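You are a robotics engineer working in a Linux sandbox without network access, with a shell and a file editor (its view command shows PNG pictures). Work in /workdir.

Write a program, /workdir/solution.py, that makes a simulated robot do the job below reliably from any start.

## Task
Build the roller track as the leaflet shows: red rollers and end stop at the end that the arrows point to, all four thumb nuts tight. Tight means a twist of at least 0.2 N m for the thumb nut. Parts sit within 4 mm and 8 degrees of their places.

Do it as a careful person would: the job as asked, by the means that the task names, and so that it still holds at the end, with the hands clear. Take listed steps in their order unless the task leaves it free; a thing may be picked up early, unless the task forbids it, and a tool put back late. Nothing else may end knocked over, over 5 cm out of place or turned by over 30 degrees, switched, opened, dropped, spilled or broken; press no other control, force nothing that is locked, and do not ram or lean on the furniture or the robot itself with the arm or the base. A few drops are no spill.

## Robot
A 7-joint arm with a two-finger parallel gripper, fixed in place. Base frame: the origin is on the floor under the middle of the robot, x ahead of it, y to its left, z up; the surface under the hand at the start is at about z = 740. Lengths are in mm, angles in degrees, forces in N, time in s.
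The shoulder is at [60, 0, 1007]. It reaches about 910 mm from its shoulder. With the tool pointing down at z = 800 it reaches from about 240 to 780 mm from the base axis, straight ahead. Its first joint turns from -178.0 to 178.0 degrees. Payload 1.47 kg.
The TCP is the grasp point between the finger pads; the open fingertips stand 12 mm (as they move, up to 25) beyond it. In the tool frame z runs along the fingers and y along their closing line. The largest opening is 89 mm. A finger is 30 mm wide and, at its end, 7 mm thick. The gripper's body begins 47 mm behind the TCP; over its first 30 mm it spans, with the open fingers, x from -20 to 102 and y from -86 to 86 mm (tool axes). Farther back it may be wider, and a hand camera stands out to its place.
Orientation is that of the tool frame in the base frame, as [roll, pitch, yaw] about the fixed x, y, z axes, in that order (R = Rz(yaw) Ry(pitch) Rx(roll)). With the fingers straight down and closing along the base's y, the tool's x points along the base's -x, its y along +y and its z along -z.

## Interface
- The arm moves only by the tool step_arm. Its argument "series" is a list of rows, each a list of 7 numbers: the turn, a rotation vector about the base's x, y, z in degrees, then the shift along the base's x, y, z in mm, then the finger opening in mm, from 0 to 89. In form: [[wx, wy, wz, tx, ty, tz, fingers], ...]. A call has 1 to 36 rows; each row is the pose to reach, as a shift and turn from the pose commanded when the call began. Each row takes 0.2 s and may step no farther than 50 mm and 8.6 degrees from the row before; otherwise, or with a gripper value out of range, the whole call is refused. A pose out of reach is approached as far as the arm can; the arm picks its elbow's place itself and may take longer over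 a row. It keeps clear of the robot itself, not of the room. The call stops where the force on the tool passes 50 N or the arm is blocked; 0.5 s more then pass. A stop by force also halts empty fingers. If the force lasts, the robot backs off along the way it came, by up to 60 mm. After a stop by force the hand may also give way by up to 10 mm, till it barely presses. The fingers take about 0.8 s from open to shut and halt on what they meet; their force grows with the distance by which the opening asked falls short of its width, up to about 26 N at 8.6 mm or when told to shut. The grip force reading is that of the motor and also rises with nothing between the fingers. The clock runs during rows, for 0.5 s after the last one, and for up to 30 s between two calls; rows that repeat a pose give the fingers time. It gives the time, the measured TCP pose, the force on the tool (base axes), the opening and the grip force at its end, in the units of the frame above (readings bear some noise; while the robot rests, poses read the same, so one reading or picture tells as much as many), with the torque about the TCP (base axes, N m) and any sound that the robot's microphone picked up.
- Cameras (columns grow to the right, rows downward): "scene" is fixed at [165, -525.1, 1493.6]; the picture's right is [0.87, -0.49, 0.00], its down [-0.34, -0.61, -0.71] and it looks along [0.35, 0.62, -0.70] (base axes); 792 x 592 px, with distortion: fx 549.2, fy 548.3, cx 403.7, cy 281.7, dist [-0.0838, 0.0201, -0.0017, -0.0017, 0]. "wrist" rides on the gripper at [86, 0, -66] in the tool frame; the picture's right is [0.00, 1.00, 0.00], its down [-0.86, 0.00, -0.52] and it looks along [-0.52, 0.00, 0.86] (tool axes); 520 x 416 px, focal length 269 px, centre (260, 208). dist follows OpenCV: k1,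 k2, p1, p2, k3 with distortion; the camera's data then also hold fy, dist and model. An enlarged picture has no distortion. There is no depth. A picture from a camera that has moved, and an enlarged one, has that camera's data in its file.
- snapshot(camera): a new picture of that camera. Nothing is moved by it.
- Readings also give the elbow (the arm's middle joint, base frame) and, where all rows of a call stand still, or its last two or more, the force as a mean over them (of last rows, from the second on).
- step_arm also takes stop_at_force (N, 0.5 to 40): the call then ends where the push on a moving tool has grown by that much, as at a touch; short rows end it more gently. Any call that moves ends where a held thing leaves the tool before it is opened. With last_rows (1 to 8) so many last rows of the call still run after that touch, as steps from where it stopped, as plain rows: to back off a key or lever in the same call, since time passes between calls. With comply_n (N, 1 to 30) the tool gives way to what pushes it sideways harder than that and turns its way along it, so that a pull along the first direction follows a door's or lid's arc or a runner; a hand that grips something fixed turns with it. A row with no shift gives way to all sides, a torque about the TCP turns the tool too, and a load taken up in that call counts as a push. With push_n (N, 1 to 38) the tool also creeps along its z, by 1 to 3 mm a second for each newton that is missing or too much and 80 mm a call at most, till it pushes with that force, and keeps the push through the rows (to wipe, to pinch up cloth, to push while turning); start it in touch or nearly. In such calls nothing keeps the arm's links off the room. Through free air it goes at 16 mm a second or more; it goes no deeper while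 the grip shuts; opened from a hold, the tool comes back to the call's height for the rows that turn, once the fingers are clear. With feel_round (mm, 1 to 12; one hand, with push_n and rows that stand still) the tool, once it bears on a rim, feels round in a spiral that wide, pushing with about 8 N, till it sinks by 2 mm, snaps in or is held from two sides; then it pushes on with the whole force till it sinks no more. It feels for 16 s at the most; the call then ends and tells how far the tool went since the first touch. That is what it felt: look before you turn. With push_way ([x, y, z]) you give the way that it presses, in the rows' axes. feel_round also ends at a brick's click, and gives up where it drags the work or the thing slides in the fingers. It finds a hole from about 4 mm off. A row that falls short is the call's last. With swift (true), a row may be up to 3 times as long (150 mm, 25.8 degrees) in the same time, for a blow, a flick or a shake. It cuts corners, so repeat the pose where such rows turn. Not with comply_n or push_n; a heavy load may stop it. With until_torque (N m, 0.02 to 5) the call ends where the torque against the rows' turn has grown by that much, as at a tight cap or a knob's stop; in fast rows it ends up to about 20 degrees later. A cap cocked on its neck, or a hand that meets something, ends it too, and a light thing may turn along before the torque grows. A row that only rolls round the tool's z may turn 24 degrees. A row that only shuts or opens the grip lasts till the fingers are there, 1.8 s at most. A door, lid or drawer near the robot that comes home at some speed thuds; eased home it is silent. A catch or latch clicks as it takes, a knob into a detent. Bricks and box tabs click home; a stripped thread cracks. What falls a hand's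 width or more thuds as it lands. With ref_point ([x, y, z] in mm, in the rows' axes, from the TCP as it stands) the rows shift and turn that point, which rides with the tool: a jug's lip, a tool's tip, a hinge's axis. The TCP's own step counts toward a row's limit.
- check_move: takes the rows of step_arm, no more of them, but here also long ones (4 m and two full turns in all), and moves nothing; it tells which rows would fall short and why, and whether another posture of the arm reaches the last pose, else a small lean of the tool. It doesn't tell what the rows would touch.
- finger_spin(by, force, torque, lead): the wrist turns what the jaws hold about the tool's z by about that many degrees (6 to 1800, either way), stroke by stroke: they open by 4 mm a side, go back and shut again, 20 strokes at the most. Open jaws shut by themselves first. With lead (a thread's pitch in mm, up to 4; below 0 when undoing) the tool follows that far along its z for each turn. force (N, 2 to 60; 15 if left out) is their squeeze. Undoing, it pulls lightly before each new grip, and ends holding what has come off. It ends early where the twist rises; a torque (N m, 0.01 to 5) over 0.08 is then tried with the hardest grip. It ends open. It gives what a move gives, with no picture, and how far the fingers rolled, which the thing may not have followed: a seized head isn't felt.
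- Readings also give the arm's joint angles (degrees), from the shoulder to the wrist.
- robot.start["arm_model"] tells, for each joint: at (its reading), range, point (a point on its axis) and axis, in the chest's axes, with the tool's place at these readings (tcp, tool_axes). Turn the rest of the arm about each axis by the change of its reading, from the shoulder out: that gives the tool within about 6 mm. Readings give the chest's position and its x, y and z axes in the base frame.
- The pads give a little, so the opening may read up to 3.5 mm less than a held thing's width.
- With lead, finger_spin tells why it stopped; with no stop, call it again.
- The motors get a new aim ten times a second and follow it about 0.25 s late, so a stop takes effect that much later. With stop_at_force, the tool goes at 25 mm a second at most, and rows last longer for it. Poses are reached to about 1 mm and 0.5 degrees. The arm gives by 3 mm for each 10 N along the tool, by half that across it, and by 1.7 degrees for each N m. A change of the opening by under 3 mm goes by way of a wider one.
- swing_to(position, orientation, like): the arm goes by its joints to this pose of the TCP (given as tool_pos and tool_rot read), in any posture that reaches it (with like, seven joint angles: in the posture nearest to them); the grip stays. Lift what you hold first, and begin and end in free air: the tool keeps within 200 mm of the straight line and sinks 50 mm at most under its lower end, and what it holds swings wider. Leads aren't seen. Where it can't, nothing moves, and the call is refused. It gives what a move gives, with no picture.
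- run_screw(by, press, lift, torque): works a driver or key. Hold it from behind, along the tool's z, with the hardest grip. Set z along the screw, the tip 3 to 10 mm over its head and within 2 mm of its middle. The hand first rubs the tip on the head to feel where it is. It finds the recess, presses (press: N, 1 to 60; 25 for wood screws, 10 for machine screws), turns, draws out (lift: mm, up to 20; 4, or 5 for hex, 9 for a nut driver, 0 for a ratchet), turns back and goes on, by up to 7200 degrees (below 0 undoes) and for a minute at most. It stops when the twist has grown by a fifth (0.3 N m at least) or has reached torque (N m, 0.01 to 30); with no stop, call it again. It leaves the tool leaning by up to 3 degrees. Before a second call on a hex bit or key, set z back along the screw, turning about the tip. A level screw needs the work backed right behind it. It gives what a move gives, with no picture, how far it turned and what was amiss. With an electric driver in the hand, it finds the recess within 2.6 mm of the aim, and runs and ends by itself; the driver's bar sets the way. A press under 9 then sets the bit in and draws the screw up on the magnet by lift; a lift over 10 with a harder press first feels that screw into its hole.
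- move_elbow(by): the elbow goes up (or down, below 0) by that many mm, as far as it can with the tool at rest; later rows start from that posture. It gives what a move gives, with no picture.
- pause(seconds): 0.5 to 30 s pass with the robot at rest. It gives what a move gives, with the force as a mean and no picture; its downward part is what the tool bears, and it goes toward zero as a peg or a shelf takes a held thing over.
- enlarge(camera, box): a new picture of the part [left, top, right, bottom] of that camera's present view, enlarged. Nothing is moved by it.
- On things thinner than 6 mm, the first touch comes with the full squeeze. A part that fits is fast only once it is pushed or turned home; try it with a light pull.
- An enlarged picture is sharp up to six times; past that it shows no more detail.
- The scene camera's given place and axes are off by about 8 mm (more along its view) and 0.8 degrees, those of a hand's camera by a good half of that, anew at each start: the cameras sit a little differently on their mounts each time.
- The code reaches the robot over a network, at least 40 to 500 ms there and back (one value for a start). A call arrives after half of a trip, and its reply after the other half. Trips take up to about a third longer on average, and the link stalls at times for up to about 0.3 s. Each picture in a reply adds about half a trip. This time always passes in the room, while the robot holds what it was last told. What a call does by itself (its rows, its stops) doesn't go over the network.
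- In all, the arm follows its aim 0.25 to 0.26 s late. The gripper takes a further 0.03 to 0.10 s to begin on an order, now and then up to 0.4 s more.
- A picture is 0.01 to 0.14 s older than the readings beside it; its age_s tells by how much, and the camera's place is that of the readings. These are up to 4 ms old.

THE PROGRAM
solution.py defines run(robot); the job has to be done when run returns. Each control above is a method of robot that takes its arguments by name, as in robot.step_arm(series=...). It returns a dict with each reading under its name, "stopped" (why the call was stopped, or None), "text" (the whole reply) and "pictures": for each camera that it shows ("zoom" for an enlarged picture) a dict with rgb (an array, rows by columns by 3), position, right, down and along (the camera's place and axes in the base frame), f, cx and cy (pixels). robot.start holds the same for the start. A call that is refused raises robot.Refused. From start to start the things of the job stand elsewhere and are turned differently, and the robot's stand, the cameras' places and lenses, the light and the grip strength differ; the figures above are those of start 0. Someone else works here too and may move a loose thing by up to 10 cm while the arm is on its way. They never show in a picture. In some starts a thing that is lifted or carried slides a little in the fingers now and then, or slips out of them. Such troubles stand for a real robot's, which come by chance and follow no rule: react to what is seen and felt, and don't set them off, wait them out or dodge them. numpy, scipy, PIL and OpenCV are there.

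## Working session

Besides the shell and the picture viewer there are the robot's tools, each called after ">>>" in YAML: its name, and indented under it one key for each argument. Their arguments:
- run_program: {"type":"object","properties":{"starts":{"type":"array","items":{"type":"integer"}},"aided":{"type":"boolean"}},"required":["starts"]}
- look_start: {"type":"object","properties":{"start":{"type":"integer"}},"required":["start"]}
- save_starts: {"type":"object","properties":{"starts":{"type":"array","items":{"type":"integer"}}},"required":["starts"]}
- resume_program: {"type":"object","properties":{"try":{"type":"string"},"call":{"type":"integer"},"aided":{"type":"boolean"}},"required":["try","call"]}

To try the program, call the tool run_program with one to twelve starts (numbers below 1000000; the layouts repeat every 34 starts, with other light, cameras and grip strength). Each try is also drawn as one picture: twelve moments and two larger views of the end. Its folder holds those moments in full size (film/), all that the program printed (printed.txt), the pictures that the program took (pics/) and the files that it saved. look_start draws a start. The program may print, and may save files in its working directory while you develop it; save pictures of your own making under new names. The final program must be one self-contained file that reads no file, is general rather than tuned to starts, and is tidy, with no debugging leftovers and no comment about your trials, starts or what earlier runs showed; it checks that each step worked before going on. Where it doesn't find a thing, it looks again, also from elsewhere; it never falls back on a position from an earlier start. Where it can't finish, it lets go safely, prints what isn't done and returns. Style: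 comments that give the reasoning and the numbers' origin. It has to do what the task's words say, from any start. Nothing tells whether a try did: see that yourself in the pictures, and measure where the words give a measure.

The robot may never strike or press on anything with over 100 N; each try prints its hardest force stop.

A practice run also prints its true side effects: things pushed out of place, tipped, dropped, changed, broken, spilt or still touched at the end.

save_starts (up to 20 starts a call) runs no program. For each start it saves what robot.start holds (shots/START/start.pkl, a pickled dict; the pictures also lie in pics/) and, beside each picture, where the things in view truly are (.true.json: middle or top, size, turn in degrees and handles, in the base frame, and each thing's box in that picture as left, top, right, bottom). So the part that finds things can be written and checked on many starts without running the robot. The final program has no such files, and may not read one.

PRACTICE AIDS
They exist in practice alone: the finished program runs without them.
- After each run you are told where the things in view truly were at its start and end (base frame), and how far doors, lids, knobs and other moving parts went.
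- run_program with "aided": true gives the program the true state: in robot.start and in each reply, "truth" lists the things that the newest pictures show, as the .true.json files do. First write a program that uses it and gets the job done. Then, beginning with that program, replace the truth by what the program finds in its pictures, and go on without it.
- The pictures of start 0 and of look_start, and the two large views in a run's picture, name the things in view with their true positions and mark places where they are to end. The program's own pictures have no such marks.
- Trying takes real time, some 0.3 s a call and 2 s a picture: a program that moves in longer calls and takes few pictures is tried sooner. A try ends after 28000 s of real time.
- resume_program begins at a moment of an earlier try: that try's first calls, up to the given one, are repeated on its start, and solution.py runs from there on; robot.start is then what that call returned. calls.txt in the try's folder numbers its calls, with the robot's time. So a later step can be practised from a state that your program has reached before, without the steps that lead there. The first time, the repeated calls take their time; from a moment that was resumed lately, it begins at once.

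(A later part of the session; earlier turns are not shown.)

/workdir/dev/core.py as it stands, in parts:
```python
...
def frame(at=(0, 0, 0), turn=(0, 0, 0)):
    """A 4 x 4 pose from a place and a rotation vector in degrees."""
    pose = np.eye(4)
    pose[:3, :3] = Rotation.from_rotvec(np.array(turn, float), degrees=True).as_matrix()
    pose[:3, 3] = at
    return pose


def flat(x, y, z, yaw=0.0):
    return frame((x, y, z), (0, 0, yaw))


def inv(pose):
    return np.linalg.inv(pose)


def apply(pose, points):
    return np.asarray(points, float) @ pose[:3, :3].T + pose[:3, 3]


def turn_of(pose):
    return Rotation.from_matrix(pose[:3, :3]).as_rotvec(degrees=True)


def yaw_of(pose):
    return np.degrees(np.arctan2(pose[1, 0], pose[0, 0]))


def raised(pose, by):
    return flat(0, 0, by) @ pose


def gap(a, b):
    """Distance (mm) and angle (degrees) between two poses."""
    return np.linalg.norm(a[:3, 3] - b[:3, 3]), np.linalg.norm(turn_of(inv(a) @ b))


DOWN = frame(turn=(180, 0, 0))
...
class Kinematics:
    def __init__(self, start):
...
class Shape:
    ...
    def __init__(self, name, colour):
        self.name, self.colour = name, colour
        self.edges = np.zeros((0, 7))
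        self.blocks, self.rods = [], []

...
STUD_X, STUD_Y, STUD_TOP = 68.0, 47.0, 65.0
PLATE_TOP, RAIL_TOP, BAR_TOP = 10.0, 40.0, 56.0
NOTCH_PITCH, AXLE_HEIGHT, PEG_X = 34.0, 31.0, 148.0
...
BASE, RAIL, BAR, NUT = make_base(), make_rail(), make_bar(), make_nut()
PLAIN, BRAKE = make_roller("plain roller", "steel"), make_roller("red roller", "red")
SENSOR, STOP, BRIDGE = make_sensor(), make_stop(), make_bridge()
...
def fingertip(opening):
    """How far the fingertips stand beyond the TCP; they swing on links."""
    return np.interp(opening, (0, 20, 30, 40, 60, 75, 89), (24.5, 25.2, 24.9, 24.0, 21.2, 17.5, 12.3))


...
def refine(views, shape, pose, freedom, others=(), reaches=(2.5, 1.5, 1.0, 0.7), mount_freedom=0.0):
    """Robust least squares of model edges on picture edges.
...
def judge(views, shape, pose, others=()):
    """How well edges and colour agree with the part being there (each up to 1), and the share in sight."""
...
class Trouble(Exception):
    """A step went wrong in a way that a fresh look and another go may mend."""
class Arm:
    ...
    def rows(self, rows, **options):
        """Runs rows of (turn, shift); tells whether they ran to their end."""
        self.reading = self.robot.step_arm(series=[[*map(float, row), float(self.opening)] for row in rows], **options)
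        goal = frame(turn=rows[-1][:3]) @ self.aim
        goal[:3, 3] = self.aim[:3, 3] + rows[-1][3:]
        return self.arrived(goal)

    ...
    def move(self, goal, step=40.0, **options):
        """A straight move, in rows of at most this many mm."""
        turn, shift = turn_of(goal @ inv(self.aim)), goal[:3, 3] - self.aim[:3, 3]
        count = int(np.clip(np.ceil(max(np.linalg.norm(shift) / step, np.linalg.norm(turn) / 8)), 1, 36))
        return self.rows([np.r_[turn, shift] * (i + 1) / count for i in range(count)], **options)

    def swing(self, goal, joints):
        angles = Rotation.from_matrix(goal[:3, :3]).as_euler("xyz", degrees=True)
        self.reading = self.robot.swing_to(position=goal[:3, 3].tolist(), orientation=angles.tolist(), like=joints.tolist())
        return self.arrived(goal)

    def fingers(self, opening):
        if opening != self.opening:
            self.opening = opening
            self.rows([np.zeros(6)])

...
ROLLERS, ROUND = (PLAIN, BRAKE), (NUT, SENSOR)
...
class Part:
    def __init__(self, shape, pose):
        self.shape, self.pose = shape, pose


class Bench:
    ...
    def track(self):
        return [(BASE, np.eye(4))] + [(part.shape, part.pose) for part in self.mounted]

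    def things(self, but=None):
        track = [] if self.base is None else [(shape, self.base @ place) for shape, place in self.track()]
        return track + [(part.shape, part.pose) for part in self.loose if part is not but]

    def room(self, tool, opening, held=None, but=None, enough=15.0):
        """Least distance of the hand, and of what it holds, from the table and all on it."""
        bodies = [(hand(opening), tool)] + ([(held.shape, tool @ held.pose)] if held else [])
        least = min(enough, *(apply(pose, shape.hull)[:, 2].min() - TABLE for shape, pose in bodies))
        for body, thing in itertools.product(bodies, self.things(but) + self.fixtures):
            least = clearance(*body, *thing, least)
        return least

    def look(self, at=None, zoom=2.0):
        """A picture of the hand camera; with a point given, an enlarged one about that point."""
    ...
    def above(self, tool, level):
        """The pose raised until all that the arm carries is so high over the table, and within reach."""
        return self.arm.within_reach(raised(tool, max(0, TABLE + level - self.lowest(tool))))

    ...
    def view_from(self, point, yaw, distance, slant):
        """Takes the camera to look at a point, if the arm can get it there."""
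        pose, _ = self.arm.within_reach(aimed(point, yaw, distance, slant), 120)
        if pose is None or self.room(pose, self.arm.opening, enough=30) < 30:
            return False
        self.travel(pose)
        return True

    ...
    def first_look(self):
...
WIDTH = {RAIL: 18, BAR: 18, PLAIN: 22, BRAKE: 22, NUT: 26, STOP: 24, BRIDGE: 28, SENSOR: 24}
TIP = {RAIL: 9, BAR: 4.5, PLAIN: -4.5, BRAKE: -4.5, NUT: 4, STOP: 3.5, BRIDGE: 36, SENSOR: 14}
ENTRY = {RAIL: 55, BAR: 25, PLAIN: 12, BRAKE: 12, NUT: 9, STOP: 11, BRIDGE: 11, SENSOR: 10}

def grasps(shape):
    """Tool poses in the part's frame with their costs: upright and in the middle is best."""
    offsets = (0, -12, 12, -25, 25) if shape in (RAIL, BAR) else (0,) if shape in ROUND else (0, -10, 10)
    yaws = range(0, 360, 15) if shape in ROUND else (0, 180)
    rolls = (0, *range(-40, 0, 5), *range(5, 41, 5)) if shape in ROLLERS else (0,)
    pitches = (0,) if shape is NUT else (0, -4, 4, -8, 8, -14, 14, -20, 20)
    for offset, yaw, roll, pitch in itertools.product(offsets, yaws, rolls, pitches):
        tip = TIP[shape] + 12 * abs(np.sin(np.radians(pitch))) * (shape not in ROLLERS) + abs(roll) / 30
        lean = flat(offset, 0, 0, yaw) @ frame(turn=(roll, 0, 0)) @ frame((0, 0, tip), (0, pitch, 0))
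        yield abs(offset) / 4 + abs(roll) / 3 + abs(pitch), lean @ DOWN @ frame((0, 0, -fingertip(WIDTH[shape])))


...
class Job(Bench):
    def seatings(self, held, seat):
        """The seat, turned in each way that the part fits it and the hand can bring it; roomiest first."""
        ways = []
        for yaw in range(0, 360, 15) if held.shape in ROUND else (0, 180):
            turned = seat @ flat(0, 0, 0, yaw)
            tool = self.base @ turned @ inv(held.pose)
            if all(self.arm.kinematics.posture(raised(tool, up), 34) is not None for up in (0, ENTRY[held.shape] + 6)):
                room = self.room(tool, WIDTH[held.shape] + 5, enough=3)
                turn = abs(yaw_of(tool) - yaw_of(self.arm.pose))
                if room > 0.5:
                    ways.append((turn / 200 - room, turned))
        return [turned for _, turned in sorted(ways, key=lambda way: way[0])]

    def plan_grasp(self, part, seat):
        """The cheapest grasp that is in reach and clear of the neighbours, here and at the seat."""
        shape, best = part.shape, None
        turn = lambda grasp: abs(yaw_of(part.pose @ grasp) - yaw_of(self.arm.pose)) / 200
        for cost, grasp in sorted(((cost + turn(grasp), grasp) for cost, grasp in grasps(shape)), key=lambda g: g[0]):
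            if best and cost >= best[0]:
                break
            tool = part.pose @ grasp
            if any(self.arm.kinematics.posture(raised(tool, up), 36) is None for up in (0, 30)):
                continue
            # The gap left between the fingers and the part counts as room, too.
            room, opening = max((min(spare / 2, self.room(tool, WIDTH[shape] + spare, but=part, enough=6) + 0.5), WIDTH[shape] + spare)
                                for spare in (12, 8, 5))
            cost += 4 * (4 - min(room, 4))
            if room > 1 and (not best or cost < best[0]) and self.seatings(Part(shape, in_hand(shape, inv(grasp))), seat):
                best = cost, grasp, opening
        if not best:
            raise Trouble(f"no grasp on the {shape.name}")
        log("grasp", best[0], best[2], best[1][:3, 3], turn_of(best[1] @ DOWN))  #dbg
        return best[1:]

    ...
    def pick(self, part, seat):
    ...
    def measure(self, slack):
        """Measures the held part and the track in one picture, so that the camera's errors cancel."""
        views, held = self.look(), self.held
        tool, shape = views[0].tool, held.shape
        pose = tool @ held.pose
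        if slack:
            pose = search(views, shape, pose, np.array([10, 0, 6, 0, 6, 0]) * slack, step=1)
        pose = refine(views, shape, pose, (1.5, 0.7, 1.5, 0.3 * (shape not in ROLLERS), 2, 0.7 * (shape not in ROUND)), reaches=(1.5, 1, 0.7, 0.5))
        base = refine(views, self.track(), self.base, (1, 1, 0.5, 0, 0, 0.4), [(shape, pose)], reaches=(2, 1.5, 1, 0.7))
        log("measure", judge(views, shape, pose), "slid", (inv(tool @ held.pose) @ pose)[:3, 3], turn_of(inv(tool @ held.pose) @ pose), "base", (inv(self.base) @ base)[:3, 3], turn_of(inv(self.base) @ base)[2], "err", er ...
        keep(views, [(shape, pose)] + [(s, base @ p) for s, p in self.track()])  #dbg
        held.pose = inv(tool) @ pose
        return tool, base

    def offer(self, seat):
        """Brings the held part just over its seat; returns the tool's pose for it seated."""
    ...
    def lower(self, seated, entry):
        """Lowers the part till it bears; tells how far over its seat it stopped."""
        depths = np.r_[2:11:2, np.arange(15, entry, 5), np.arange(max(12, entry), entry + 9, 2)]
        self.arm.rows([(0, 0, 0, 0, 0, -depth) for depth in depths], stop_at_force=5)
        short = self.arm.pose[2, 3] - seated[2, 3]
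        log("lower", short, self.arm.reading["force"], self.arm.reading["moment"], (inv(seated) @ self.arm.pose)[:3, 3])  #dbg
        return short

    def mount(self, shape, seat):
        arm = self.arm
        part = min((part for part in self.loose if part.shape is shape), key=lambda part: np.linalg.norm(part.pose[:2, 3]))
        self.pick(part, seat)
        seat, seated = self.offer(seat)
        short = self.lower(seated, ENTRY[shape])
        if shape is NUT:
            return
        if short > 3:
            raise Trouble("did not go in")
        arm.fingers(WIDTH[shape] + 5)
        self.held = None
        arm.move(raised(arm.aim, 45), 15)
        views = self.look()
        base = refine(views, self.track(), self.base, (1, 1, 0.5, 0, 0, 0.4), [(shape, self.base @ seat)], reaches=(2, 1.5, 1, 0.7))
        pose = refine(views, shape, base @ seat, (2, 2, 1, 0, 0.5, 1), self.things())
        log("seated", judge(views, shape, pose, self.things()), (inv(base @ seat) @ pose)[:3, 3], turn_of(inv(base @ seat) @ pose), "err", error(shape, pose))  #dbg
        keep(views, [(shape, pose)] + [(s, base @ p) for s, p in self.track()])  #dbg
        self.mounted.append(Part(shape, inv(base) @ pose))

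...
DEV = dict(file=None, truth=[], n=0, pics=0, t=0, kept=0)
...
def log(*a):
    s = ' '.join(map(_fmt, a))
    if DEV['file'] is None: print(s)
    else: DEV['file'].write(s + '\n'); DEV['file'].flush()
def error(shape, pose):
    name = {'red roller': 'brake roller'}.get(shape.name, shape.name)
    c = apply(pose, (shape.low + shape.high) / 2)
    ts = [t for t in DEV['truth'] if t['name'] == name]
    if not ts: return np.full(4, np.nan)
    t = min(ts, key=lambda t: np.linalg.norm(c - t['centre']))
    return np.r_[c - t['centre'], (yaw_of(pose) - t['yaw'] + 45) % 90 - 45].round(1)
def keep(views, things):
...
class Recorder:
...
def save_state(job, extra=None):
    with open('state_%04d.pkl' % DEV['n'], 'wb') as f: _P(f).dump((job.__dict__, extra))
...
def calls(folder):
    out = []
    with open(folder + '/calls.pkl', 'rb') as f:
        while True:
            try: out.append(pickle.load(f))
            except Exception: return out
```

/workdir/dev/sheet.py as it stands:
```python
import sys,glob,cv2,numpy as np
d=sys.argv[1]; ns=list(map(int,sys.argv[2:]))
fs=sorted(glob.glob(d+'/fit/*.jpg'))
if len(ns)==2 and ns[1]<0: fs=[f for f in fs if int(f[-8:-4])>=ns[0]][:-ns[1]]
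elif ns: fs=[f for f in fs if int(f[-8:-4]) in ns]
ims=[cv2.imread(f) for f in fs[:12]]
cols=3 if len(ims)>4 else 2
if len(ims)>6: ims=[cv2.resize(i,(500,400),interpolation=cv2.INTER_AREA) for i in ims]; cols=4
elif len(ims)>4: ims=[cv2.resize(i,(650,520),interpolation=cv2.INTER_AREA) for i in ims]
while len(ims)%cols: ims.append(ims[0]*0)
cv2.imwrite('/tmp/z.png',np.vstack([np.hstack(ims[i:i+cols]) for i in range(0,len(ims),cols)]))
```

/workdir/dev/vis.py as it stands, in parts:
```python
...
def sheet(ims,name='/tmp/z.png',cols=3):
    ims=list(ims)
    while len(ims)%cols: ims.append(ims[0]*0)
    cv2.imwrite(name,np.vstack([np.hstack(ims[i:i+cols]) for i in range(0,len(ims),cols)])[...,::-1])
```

```bash
cd /workdir
python3 - <<'E'
p='src/p4_arm.py'; s=open(p).read()
s=s.replace('''    def swing(self, goal, joints):''','''    def roll(self, by, step=23.5, **options):
        """Turns the tool about its own axis, clockwise as seen from above."""
        count = int(np.ceil(abs(by) / step))
        return self.rows([np.r_[self.aim[:3, 2] * by * (i + 1) / count, 0, 0, 0] for i in range(count)], **options)

    def load(self):
        """The upward force on the tool, as a mean over rows that stand still."""
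        self.rows([np.zeros(6)] * 4)
        return self.reading["mean force"][2]

    def twist(self, pose):
        """How far the wrist is rolled, clockwise, from the middle of its range."""
        x, y = pose[:2, 3] - self.kinematics.shoulder[:2]
        return (np.degrees(np.arctan2(y, x)) - yaw_of(pose) + 180) % 360 - 180

    def swing(self, goal, joints):''')
open(p,'w').write(s)

p='src/p5_bench.py'; s=open(p).read()
s=s.replace('''    def __init__(self, shape, pose):
        self.shape, self.pose = shape, pose
''','''    def __init__(self, shape, pose, seat=None):
        self.shape, self.pose, self.seat = shape, pose, seat
''')
s=s.replace('''        return track + [(part.shape, part.pose) for part in self.loose if part is not but]''','''        return track + [(part.shape, part.pose) for part in self.loose if part is not but]
''').replace("is not but]\n\n\n","is not but]\n\n")
s+='''
    def fit_track(self, views, others=()):
        """The base's pose in these pictures; the camera's own place is only known to 0.3 mm."""
        return refine(views, self.track(), self.base, (1, 1, 0.5, 0, 0, 0.4), others, reaches=(2, 1.5, 1, 0.7))

    def inspect(self):
        """Measures each mounted part anew; returns those that are not at their seats."""
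        self.arm.fingers(89)
        views = []
        for x, yaw in ((-60, -90), (60, -90), (0, 60)):
            spot = apply(self.base, (x, 0, BAR_TOP))
            if self.view_from(spot, yaw, 260, 10):
                views += self.look(spot)
        self.base = refine(views, BASE, self.base, (2, 2, 0.3, 0, 0, 1), self.things()[1:], reaches=(3, 2, 1.5, 1))
        amiss = []
        for part in self.mounted:
            others = [(BASE, self.base)] + [(p.shape, self.base @ p.pose) for p in self.mounted if p is not part]
            pose = refine(views, part.shape, self.base @ part.pose, (2, 2, 1, 0, 0.3, 1 * (part.shape not in ROUND)), others)
            edges, colour, _ = judge(views, part.shape, pose, others)
            part.pose = inv(self.base) @ pose
            log("inspect", part.shape.name, edges, colour, part.pose[:3, 3] - part.seat[:3, 3], turn_of(inv(part.seat) @ part.pose), error(part.shape, pose))  #dbg
            if edges < 0.3 or gap(part.pose, part.seat)[0] > 3:
                amiss.append(part)
        keep(views[:2], self.things())  #dbg
        return amiss
'''
open(p,'w').write(s)

p='src/p6_job.py'; s=open(p).read()
s=s[:s.index("    def mount(self, shape, seat):")]
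s=s.replace('''refine(views, self.track(), self.base, (1, 1, 0.5, 0, 0, 0.4), [(shape, pose)], reaches=(2, 1.5, 1, 0.7))''','self.fit_track(views, [(shape, pose)])')
s=s.replace('''                turn = abs(yaw_of(tool) - yaw_of(self.arm.pose))
                if room > 0.5:
                    ways.append((turn / 200 - room, turned))''','''                # A nut starts with the wrist wound back, so that one stroke takes it onto the thread.
                wanted = -STROKE if held.shape is NUT else self.arm.twist(self.arm.aim)
                if room > 0.5:
                    ways.append((abs(self.arm.twist(tool) - wanted) / 200 - room, turned))''')
s=s.replace("abs(yaw_of(part.pose @ grasp) - yaw_of(self.arm.pose)) / 200","abs(self.arm.twist(part.pose @ grasp) - self.arm.twist(self.arm.aim)) / 200")
s=s.replace('''

def grasps(shape):''','''STROKE, THREAD_PITCH, TIGHT = 140, 1.25, 0.2


def grasps(shape):''',1)
s+='''    def sweep(self):
        """The range of the wrist's roll, about its present one, in which the hand clears everything."""
        arm, ends = self.arm, []
        now = arm.twist(arm.aim)
        for way in (-1, 1):
            end = now
            while way * end < STROKE - 5 and self.room(arm.aim @ flat(0, 0, 0, end + 10 * way - now), 34, enough=5) >= 5:
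                end += 10 * way
            ends.append(end)
        return ends

    def start_thread(self):
        """Turns the nut onto its stud under a light push, and tries it with a light pull."""
        arm = self.arm
        axis = flat(*(arm.aim @ self.held.pose)[:3, 3])
        by = min(self.sweep()[1] - arm.twist(arm.aim), 170)
        arm.move(raised(arm.aim, -0.8))
        arm.move(axis @ flat(0, 0, -THREAD_PITCH * by / 360, -by) @ inv(axis) @ arm.aim, until_torque=0.2)
        arm.move(raised(arm.aim, 2.5))
        pull = -arm.load()
        arm.move(raised(arm.aim, -2.0))
        log("thread", by, pull)  #dbg
        return pull > 2

    def tighten(self, seat):
        arm = self.arm
        stud = (self.base @ seat)[:2, 3]
        first, last = self.sweep()
        level = arm.aim[2, 3]
        bottom = self.base[2, 3] + BAR_TOP + TIP[NUT] + fingertip(WIDTH[NUT])

        def regrip():
            arm.fingers(34)
            arm.move(flat(*stud, max(level, bottom), yaw_of(arm.aim)) @ DOWN)
            arm.roll(first - arm.twist(arm.aim) - 0.1)
            arm.fingers(0)
            if abs(arm.width - WIDTH[NUT]) > 3:
                raise Trouble("the nut is gone")

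        turned = 0
        while turned < 3300:
            regrip()
            free = arm.roll(last - first, until_torque=0.15)
            turned += arm.twist(arm.aim) - first
            level -= THREAD_PITCH * (arm.twist(arm.aim) - first) / 360
            if not free:
                break
        log("run down", turned, first, last, level - bottom)  #dbg
        for wanted in (0.27, 0.27, 0.24, 0.24, 0.22, 0.22):
            regrip()
            arm.roll(min(90, last - first - 40), 5)
            arm.fingers(34)
            arm.fingers(0)
            felt = not arm.roll(45, 1.5, until_torque=float(np.clip(wanted - arm.reading["moment"][2], 0.1, 0.5)))
            log("twist", wanted, felt)  #dbg
            if felt:
                return
        raise Trouble("the nut is not tight")

    def put(self, seat):
        arm, shape = self.arm, self.held.shape
        for _ in range(4):
            turned, seated = self.offer(seat)
            short = self.lower(seated, ENTRY[shape])
            if self.start_thread() if shape is NUT else short < 2.5:
                break
            arm.move(raised(arm.aim, ENTRY[shape] + 5 - short), 8)
        else:
            raise Trouble(f"the {shape.name} does not go in")
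        self.held = None
        if shape is NUT:
            self.tighten(turned)
        arm.fingers(WIDTH[shape] + (8 if shape in ROUND else 5))
        arm.move(raised(arm.aim, 45), 15)
        views = self.look()
        base = self.fit_track(views, [(shape, self.base @ turned)])
        pose = refine(views, shape, base @ turned, (2, 2, 1, 0, 0.5, 1 * (shape not in ROUND)), self.things())
        log("seated", judge(views, shape, pose, self.things()), (inv(base @ turned) @ pose)[:3, 3], turn_of(inv(base @ turned) @ pose), "err", error(shape, pose))  #dbg
        keep(views, [(shape, pose)] + [(s, base @ p) for s, p in self.track()])  #dbg
        self.mounted.append(Part(shape, inv(base) @ pose, turned))

    def seats(self, shape):
        """The free seats for a kind of part, in the base's frame."""
        sides = sorted((-STUD_Y, STUD_Y), key=lambda y: -np.linalg.norm(apply(self.base, (0, y, 0))[:2]))
        if shape in (RAIL, BAR):
            seats = [flat(0, y, PLATE_TOP if shape is RAIL else RAIL_TOP) for y in sides]
        elif shape in ROLLERS:
            seats = [flat((i - 3.5) * NOTCH_PITCH, 0, AXLE_HEIGHT, 90) for i in (range(6) if shape is PLAIN else (7, 6))]
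        elif shape is NUT:
            seats = [flat(x, y, BAR_TOP) for y in sides for x in (-STUD_X, STUD_X)]
        elif shape is SENSOR:
            seats = [flat(*apply(part.pose, (0, 0, 40))) for part in self.mounted if part.shape is BRIDGE]
        else:
            way = 1 if shape is STOP else -1
            a, b = (apply(bar.pose, (way * np.sign(bar.pose[0, 0]) * PEG_X, 0, 0))[:2] for bar in self.mounted if bar.shape is BAR)
            log("pegs", a, b, np.linalg.norm(a - b))  #dbg
            seats = [flat(*(a + b) / 2, BAR_TOP, np.degrees(np.arctan2(*(a - b)[::-1])))]
        return [seat for seat in seats if all(gap(seat, part.seat)[0] > 8 for part in self.mounted)]

    def mount(self, shapes):
        """Mounts the nearest loose part of these kinds."""
        part = min((part for part in self.loose if part.shape in shapes and self.seats(part.shape)), key=lambda part: np.linalg.norm(part.pose[:2, 3]))
        seat = self.seats(part.shape)[0]
        log("=====", len(self.mounted), part.shape.name, DEV["n"]); save_state(self)  #dbg
        self.pick(part, seat)
        self.put(seat)

    def build(self):
        for shapes in ((RAIL,), ROLLERS, (BAR,), (NUT,), (BRIDGE,), (SENSOR,), (STOP,)):
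            if shapes == (BRIDGE,) and self.seats(BRIDGE):
                self.inspect()
            while any(self.seats(shape) for shape in shapes):
                self.mount(shapes)
        self.inspect()
'''
open(p,'w').write(s)
E
cat > solution.py <<'E'
import sys
sys.path.insert(0, '/workdir/dev')
from core import *
import traceback
def run(robot):
    job = Job(Recorder(robot))
    try:
        job.first_look()
        job.build()
    except Exception as e:
        log(traceback.format_exc()); print('failed', e)
E
cp solution.py dev/sol_seq.py; python3 dev/build.py; grep -n "mean force" -m2 runs/008_start0/printed.txt
```

```text
18:mean force: [-0.16, -0.57, 0.17]
33:mean force: [-0.29, 0.07, 0.07]
```

>>> run_program:
  starts: [0,1,3,12]
  aided: true

```text
start 0: the program ran to its end; ended at 319 s after 242 calls; force stops 0; side effects: rt guide1 is still touched; picture: runs/011_start0/film.png
truly, at the start (base frame, mm): track base middle [612.0, 96.0, 772.0], turned -87.0 degrees; notched rail middle [565.0, 324.0, 755.0], turned 2.0 degrees; guide bar middle [589.0, 420.0, 753.0], turned -1.0 degrees; notched rail middle [550.0, 369.0, 755.0], turned 0.0 degrees; guide bar middle [551.0, 488.0, 753.0], turned -1.0 degrees; plain roller middle [424.0, -263.0, 759.0], turned 15.0 degrees; plain roller middle [465.0, -252.0, 759.0], turned 15.0 degrees; plain roller middle [546.0, -231.0, 759.0], turned 15.0 degrees; plain roller middle [587.0, -220.0, 759.0], turned 15.0 degrees; plain roller middle [668.0, -199.0, 759.0], turned 15.0 degrees; plain roller middle [708.0, -188.0, 759.0], turned 15.0 degrees; brake roller middle [505.0, -242.0, 759.0], turned 15.0 degrees; brake roller middle [627.0, -210.0, 759.0], turned 15.0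 degrees; end stop middle [385.0, -31.0, 750.0], turned -176.0 degrees; sensor bridge middle [458.0, -55.0, 765.0], turned 29.0 degrees; tray sensor middle [497.0, 264.0, 755.0], turned -83.0 degrees
truly, at the end (base frame, mm): track base middle [612.0, 96.0, 772.0], turned -87.0 degrees; notched rail middle [659.0, 98.0, 765.0], turned -87.0 degrees; guide bar middle [659.0, 98.0, 794.0], turned -87.0 degrees; notched rail middle [565.0, 94.0, 765.0], turned -88.0 degrees; guide bar middle [565.0, 96.0, 818.0], turned -87.0 degrees; plain roller middle [607.0, 215.0, 771.0], turned 93.0 degrees; plain roller middle [608.0, 182.0, 771.0], turned -87.0 degrees; plain roller middle [610.0, 148.0, 771.0], turned 93.0 degrees; plain roller middle [612.0, 114.0, 771.0], turned 93.0 degrees; plain roller middle [614.0, 80.0, 771.0], turned 93.0 degrees; plain roller middle [615.0, 45.0, 771.0], turned 93.0 degrees; brake roller middle [618.0, -23.0, 771.0], turned 92.0 degrees; brake roller middle [617.0, 11.0, 771.0], turned 93.0 degrees; end stop middle [385.0, -31.0, 750.0], turned -176.0 degrees; sensor bridge middle [458.0, -55.0, 765.0], turned 29.0 degrees; tray sensor middle [497.0, 264.0, 755.0], turned -83.0 degrees
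failed list index out of range

start 1: the program ran to its end; ended at 0 s after 0 calls; force stops 0; side effects: none; picture: runs/011_start1/film.png
truly, at the start (base frame, mm): track base middle [708.0, -7.0, 772.0], turned -97.0 degrees; notched rail middle [669.0, 208.0, 755.0], turned -4.0 degrees; guide bar middle [615.0, 316.0, 753.0], turned 1.0 degrees; notched rail middle [637.0, 263.0, 755.0], turned -2.0 degrees; guide bar middle [638.0, 372.0, 753.0], turned 3.0 degrees; plain roller middle [499.0, -313.0, 759.0], turned 6.0 degrees; plain roller middle [541.0, -309.0, 759.0], turned 6.0 degrees; plain roller middle [625.0, -301.0, 759.0], turned 6.0 degrees; plain roller middle [667.0, -297.0, 759.0], turned 6.0 degrees; plain roller middle [750.0, -289.0, 759.0], turned 6.0 degrees; plain roller middle [792.0, -284.0, 759.0], turned 6.0 degrees; brake roller middle [583.0, -305.0, 759.0], turned 6.0 degrees; brake roller middle [708.0, -293.0, 759.0], turned 6.0 degrees; end stop middle [514.0, -140.0, 750.0], turned -165.0 degrees; sensor bridge middle [578.0, -99.0, 765.0], turned 0.0 degrees; tray sensor middle [491.0, 28.0, 755.0], turned -138.0 degrees
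truly, at the end (base frame, mm): track base middle [708.0, -7.0, 772.0], turned -97.0 degrees; notched rail middle [669.0, 208.0, 755.0], turned -4.0 degrees; guide bar middle [615.0, 316.0, 753.0], turned 1.0 degrees; notched rail middle [637.0, 263.0, 755.0], turned -2.0 degrees; guide bar middle [638.0, 372.0, 753.0], turned 3.0 degrees; plain roller middle [499.0, -313.0, 759.0], turned 6.0 degrees; plain roller middle [541.0, -309.0, 759.0], turned 6.0 degrees; plain roller middle [625.0, -301.0, 759.0], turned 6.0 degrees; plain roller middle [667.0, -297.0, 759.0], turned 6.0 degrees; plain roller middle [750.0, -289.0, 759.0], turned 6.0 degrees; plain roller middle [792.0, -284.0, 759.0], turned 6.0 degrees; brake roller middle [583.0, -305.0, 759.0], turned 6.0 degrees; brake roller middle [708.0, -293.0, 759.0], turned 6.0 degrees; end stop middle [514.0, -140.0, 750.0], turned -165.0 degrees; sensor bridge middle [578.0, -99.0, 765.0], turned 0.0 degrees; tray sensor middle [491.0, 28.0, 755.0], turned -138.0 degrees
failed no clear way

start 3: the program ran to its end; ended at 1126 s after 555 calls; force stops 0; side effects: none; picture: runs/011_start3/film.png
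truly, at the start (base frame, mm): track base middle [649.0, 136.0, 772.0], turned 100.0 degrees; notched rail middle [397.0, 323.0, 755.0], turned -90.0 degrees; guide bar middle [588.0, 422.0, 753.0], turned -4.0 degrees; notched rail middle [624.0, 359.0, 755.0], turned -4.0 degrees; guide bar middle [640.0, 505.0, 753.0], turned -1.0 degrees; plain roller middle [463.0, -204.0, 759.0], turned 9.0 degrees; plain roller middle [504.0, -197.0, 759.0], turned 9.0 degrees; plain roller middle [587.0, -183.0, 759.0], turned 9.0 degrees; plain roller middle [628.0, -177.0, 759.0], turned 9.0 degrees; plain roller middle [711.0, -163.0, 759.0], turned 9.0 degrees; plain roller middle [753.0, -157.0, 759.0], turned 9.0 degrees; brake roller middle [546.0, -190.0, 759.0], turned 9.0 degrees; brake roller middle [670.0, -170.0, 759.0], turned 9.0 degrees; end stop middle [433.0, 17.0, 750.0], turned 175.0 degrees; sensor bridge middle [482.0, 16.0, 765.0], turned -1.0 degrees; tray sensor middle [489.0, 115.0, 755.0], turned -147.0 degrees
truly, at the end (base frame, mm): track base middle [648.0, 136.0, 772.0], turned 100.0 degrees; notched rail middle [695.0, 144.0, 765.0], turned -80.0 degrees; guide bar middle [696.0, 144.0, 793.0], turned -80.0 degrees; notched rail middle [602.0, 128.0, 765.0], turned -80.0 degrees; guide bar middle [603.0, 127.0, 793.0], turned -80.0 degrees; plain roller middle [669.0, 18.0, 771.0], turned -80.0 degrees; plain roller middle [663.0, 52.0, 771.0], turned 100.0 degrees; plain roller middle [658.0, 85.0, 771.0], turned 100.0 degrees; plain roller middle [651.0, 119.0, 771.0], turned 100.0 degrees; plain roller middle [646.0, 152.0, 771.0], turned 100.0 degrees; plain roller middle [640.0, 186.0, 771.0], turned 100.0 degrees; brake roller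 middle [628.0, 253.0, 771.0], turned 100.0 degrees; brake roller middle [633.0, 219.0, 771.0], turned 100.0 degrees; end stop middle [433.0, 17.0, 750.0], turned 175.0 degrees; sensor bridge middle [675.0, -10.0, 821.0], turned -80.0 degrees; tray sensor middle [489.0, 115.0, 755.0], turned -147.0 degrees
failed the tray sensor is not where it was

start 12: the program ran to its end; ended at 0 s after 0 calls; force stops 0; side effects: none; picture: runs/011_start12/film.png
truly, at the start (base frame, mm): track base middle [731.0, 16.0, 772.0], turned -99.0 degrees; notched rail middle [649.0, 226.0, 755.0], turned 0.0 degrees; guide bar middle [638.0, 367.0, 753.0], turned 4.0 degrees; notched rail middle [642.0, 312.0, 755.0], turned 178.0 degrees; guide bar middle [659.0, 417.0, 753.0], turned 1.0 degrees; plain roller middle [500.0, -235.0, 759.0], turned 0.0 degrees; plain roller middle [542.0, -235.0, 759.0], turned 0.0 degrees; plain roller middle [626.0, -235.0, 759.0], turned 0.0 degrees; plain roller middle [668.0, -235.0, 759.0], turned 0.0 degrees; plain roller middle [752.0, -235.0, 759.0], turned 0.0 degrees; plain roller middle [794.0, -235.0, 759.0], turned 0.0 degrees; brake roller middle [584.0, -235.0, 759.0], turned 0.0 degrees; brake roller middle [710.0, -235.0, 759.0], turned 0.0 degrees; end stop middle [532.0, -59.0, 750.0], turned 54.0 degrees; sensor bridge middle [701.0, -337.0, 765.0], turned -113.0 degrees; tray sensor middle [580.0, 36.0, 755.0], turned -40.0 degrees
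truly, at the end (base frame, mm): track base middle [731.0, 16.0, 772.0], turned -99.0 degrees; notched rail middle [649.0, 226.0, 755.0], turned 0.0 degrees; guide bar middle [638.0, 367.0, 753.0], turned 4.0 degrees; notched rail middle [642.0, 312.0, 755.0], turned 178.0 degrees; guide bar middle [659.0, 417.0, 753.0], turned 1.0 degrees; plain roller middle [500.0, -235.0, 759.0], turned 0.0 degrees; plain roller middle [542.0, -235.0, 759.0], turned 0.0 degrees; plain roller middle [626.0, -235.0, 759.0], turned 0.0 degrees; plain roller middle [668.0, -235.0, 759.0], turned 0.0 degrees; plain roller middle [752.0, -235.0, 759.0], turned 0.0 degrees; plain roller middle [794.0, -235.0, 759.0], turned 0.0 degrees; brake roller middle [584.0, -235.0, 759.0], turned 0.0 degrees; brake roller middle [710.0, -235.0, 759.0], turned 0.0 degrees; end stop middle [532.0, -59.0, 750.0], turned 54.0 degrees; sensor bridge middle [701.0, -337.0, 765.0], turned -113.0 degrees; tray sensor middle [580.0, 36.0, 755.0], turned -40.0 degrees
failed no clear way
```

```bash
cd /workdir; tail -42 runs/011_start0/dev.log | cut -c1-210; echo; grep -E "^(=====|lower|thread|run down|twist|pegs|inspect|grasp)" runs/011_start3/dev.log | tail -58 | cut -c1-130; tail -14 runs/011_start3/dev.log | head -5| cut -c1-200
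```

```text
   #225 step_ [0.0, 0.0, 0.0, 0.0, 0.0, 0.0, 23.0] t 299.60 [658.6, 98.4, 810.6] [179.6, 0.2, -87.4] F [-0.3, 1.0, 0.1] g 23.20 0.10
   #226 step_ [0.0, -0.0, 0.0, 0.0, 0.0, 45.0, 23.0] t 300.90 [658.5, 98.9, 854.5] [179.8, 0.2, -87.5] F [-1.4, 0.7, 0.7] g 23.20 0.10
seated (0.86 0.99 0.70) [0.18 0.14 0.51] [ 0.   -0.07 -0.06] err [ 0.8 -0.3  0.5 -0.3]
===== 11 guide bar 227
grasp 0.26 30 [ 0.    0.   29.63] [-0.  0.  0.]
travel 80 0 [550.25 488.54 845.11] -0.48
   #228 swing  t 303.70 [550.3, 488.9, 845.1] [179.9, 0.1, -0.3] F [-0.5, 0.2, -0.6] g 23.20 0.10
check guide bar 0.91 1.00 0.83 moved [ 0.22  0.02 -0.04] [-0.   -0.   -0.07] err [-0.5  0.6 -0.1  0.4]
grasp 0.00 30 [ 0.    0.   29.63] [-0.  0.  0.]
   #230 step_ [-0.0, -0.0, -0.1, 0.2, 0.0, -48.1, 30.0] t 305.40 [551.0, 488.2, 797.5] [179.9, 0.2, -0.4] F [0.0, -0.4, -0.3] g 30.10 0.10
check guide bar 0.90 0.99 0.81 moved [-0.02 -0.34 -0.02] [ 0.   -0.    0.07] err [-0.6  0.2 -0.1  0.5]
   #232 step_ [-0.0, -0.0, 0.1, -0.0, -0.3, -27.5, 30.0] t 307.70 [550.0, 489.2, 769.5] [179.9, 0.2, -0.4] F [0.8, -0.9, 0.2] g 30.10 0.10
   #233 step_ [0.0, 0.0, 0.0, 0.0, 0.0, 0.0, 0.0] t 308.90 [550.2, 489.4, 770.3] [-180.0, 0.2, -0.4] F [-0.2, 0.0, -0.6] g 18.20 25.90
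   #234 step_ [-0.0, 0.0, -0.0, 0.0, 0.0, 16.0, 0.0] t 310.00 [550.3, 488.3, 785.5] [-180.0, 0.2, -0.4] F [0.6, -0.2, -0.8] g 18.20 25.80
travel 80 0 [566.42  94.29 850.44] -87.33
   #235 step_ [-0.0, 0.0, -0.0, 0.0, 0.0, 65.5, 0.0] t 311.30 [549.5, 487.4, 850.5] [179.9, 0.3, -0.5] F [-0.2, 0.1, -1.9] g 18.20 26.00
   #236 swing  t 313.30 [566.4, 94.3, 850.8] [179.9, 0.2, -87.2] F [0.4, 0.5, -0.6] g 18.20 26.40
measure (0.70 0.88 0.73) slid [3.98 0.4  6.22] [-0.   -3.78 -0.39] base [ 0.03 -1.21 -0.05] 0.20 err [-1.2 -2.6  5.3 -0.7]
   #238 step_ [3.8, 0.2, 0.6, -1.7, 2.1, -17.1, 0.0] t 315.20 [566.6, 96.1, 838.1] [-179.6, 3.2, -87.0] F [-0.6, 0.0, 5.6] g 18.20 26.00
measure (0.77 0.88 0.75) slid [-0.41  0.23 -0.98] [-0.01  0.02  0.02] base [-0.07 -0.22 -0.  ] 0.34 err [-1.  -2.1  4.6 -0.4]
   #240 step_ [-0.0, -0.0, 0.1, 0.8, -0.4, 1.0, 0.0] t 316.80 [566.7, 96.1, 837.8] [-179.7, 3.2, -86.9] F [-2.3, -0.2, 5.9] g 18.20 26.10
   #241 step_ [0.0, 0.0, 0.0, 0.0, 0.0, -33.0, 0.0] t 318.50 [566.2, 96.1, 834.8] [180.0, 3.5, -86.8] F [-0.3, 0.1, -0.1] g 18.20 25.30 stopped in row 5: the force 
lower 29.44 [-0.3, 0.1, -0.1] [-0.08, -0.01, 0.01] [ -2.07  -0.78 -29.37]
   #242 step_ [0.0, 0.0, -0.0, 0.0, 0.0, 0.6, 0.0] t 319.30 [565.6, 94.7, 834.5] [-180.0, 3.7, -86.8] F [0.2, 0.0, -1.6] g 18.20 26.10
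Traceback (most recent call last):
  File "solution.py", line 9, in run
    job.build()
    ~~~~~~~~~^^
  File "/workdir/dev/core.py", line 1193, in build
    self.mount(shapes)
    ~~~~~~~~~~^^^^^^^^
  File "/workdir/dev/core.py", line 1186, in mount
    self.put(seat)
    ~~~~~~~~^^^^^^
  File "/workdir/dev/core.py", line 1143, in put
    turned, seated = self.offer(seat)
                     ~~~~~~~~~~^^^^^^
  File "/workdir/dev/core.py", line 1060, in offer
    seat = self.seatings(held, seat)[0]
           ~~~~~~~~~~~~~~~~~~~~~~~~~^^^
IndexError: list index out of range


lower 0.78 [0.7, 0.9, 0.0] [-0.04, -0.04, 0.04] [ 0.29 -0.44 -0.74]
===== 12 thumb nut 236
grasp 0.01 38 [ 0.    0.   29.02] [ -0.   0. -75.]
grasp 0.00 38 [ 0.    0.   29.02] [ -0.   0. -75.]
lower 7.08 [-0.9, 0.8, -0.5] [0.03, -0.04, 0.02] [-0.3   0.28 -7.08]
thread 170 4.71
run down 2007.39 -137.81 142.19 0.74
twist 0.27 True
===== 13 thumb nut 306
grasp 0.03 38 [-0.    0.   29.02] [-0. -0. 60.]
grasp 0.00 38 [-0.    0.   29.02] [-0. -0. 60.]
lower 6.29 [0.0, 0.4, -0.6] [-0.01, -0.04, 0.0] [-0.71  0.48 -6.29]
thread 170 5.02
run down 2011.14 -141.15 138.85 -1.67
twist 0.27 True
===== 14 thumb nut 376
grasp 0.03 38 [-0.    0.   29.02] [-0. -0. 75.]
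grasp 0.00 38 [-0.    0.   29.02] [-0. -0. 75.]
lower 7.31 [0.2, 0.9, 0.0] [-0.03, 0.02, 0.04] [-0.24  0.23 -7.31]
thread 170 4.27
run down 2005.87 -138.73 141.27 0.44
twist 0.27 True
===== 15 thumb nut 446
grasp 0.00 38 [-0.    0.   29.02] [-0. -0. 75.]
grasp 0.00 38 [-0.    0.   29.02] [-0. -0. 75.]
lower 6.36 [0.4, 0.7, -0.1] [0.01, -0.03, 0.03] [-0.47  0.63 -6.37]
thread 170 3.12
run down 2008.33 -139.70 140.30 -0.76
twist 0.27 False
twist 0.27 True
pegs [-148.05  -47.82] [-148.16   46.59] 94.41
inspect notched rail 0.00 0.00 [ 0.01 -0.42 -0.17] [ 0.    0.02 -0.05] [ 0.1  0.1 -0.3 -0.5]
inspect notched rail 0.00 0.00 [-0.25  0.07 -0.15] [-0.    0.13  0.17] [-0.1  0.2 -0.3 -0.3]
inspect plain roller 0.69 1.00 [-0.55  0.23 -0.62] [-0.    0.12  0.02] [-1.1  0.3 -0.7 -0.4]
inspect plain roller 0.63 1.00 [-0.    0.1  -0.58] [ 0.  -0.2  0. ] [-0.7  0.4 -0.6 -0.5]
inspect red roller 0.67 0.99 [-0.03  0.35  0.16] [-0.   -0.24  0.06] [ 0.2  0.5  0.1 -0.4]
inspect plain roller 0.63 0.99 [-0.49 -0.21 -0.65] [-0.   -0.18  0.05] [-0.9  0.5 -0.7 -0.4]
inspect plain roller 0.64 1.00 [-0.52  0.21 -0.65] [ 0.   -0.22  0.07] [ 0.  -0.1 -0.7 -0.4]
inspect red roller 0.68 0.99 [-0.23  0.99  0.07] [ 0.   -0.22  0.01] [ 0.3  0.6  0.  -0.4]
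inspect plain roller 0.63 0.99 [-0.48 -0.29 -0.65] [-0.   -0.23  0.13] [-0.1  0.5 -0.7 -0.3]
inspect plain roller 0.64 0.98 [-0.19  0.34 -0.52] [-0.   -0.19  0.05] [-0.4  0.2 -0.6 -0.4]
inspect guide bar 0.79 1.00 [-0.43 -0.42 -0.07] [0.   0.18 0.16] [-0.9 -0.3 -0.1 -0.3]
inspect guide bar 0.81 1.00 [-0.71 -0.12 -0.19] [-0.   -0.02  0.12] [-0.8  0.7 -0.2 -0.3]
inspect thumb nut 0.83 1.00 [-0.01  0.03 -0.65] [ 0.   -0.01 -0.  ] [nan nan nan nan]
inspect thumb nut 0.83 1.00 [ 0.01  0.22 -0.18] [ 0.    0.01 -0.  ] [nan nan nan nan]
inspect thumb nut 0.81 1.00 [ 0.01  0.07 -0.51] [-0. -0. -0.] [nan nan nan nan]
inspect thumb nut 0.86 1.00 [ 0.1   0.09 -0.35] [-0.    0.02 -0.  ] [nan nan nan nan]
pegs [-148.43  -47.83] [-148.71   46.58] 94.41
pegs [-148.43  -47.83] [-148.71   46.58] 94.41
pegs [-148.43  -47.83] [-148.71   46.58] 94.41
===== 16 sensor bridge 534
grasp 0.20 40 [ 0.    0.   60.96] [-0.  0.  0.]
grasp 0.01 40 [ 0.    0.   60.96] [-0.  0.  0.]
lower -0.06 [0.2, 0.5, 0.7] [0.03, -0.05, 0.01] [0.41 0.44 0.06]
pegs [-148.43  -47.83] [-148.71   46.58] 94.41
===== 17 tray sensor 551
grasp 0.02 36 [-0.    0.   39.08] [-0. -0. 30.]
grasp 0.00 36 [-0.    0.   39.08] [-0. -0. 30.]
    ~~~~~~~~~^^
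  File "/workdir/dev/core.py", line 1193, in build
    self.mount(shapes)
    ~~~~~~~~~~^^^^^^^^
  File "/workdir/dev/core.py", line 1185, in mount
```

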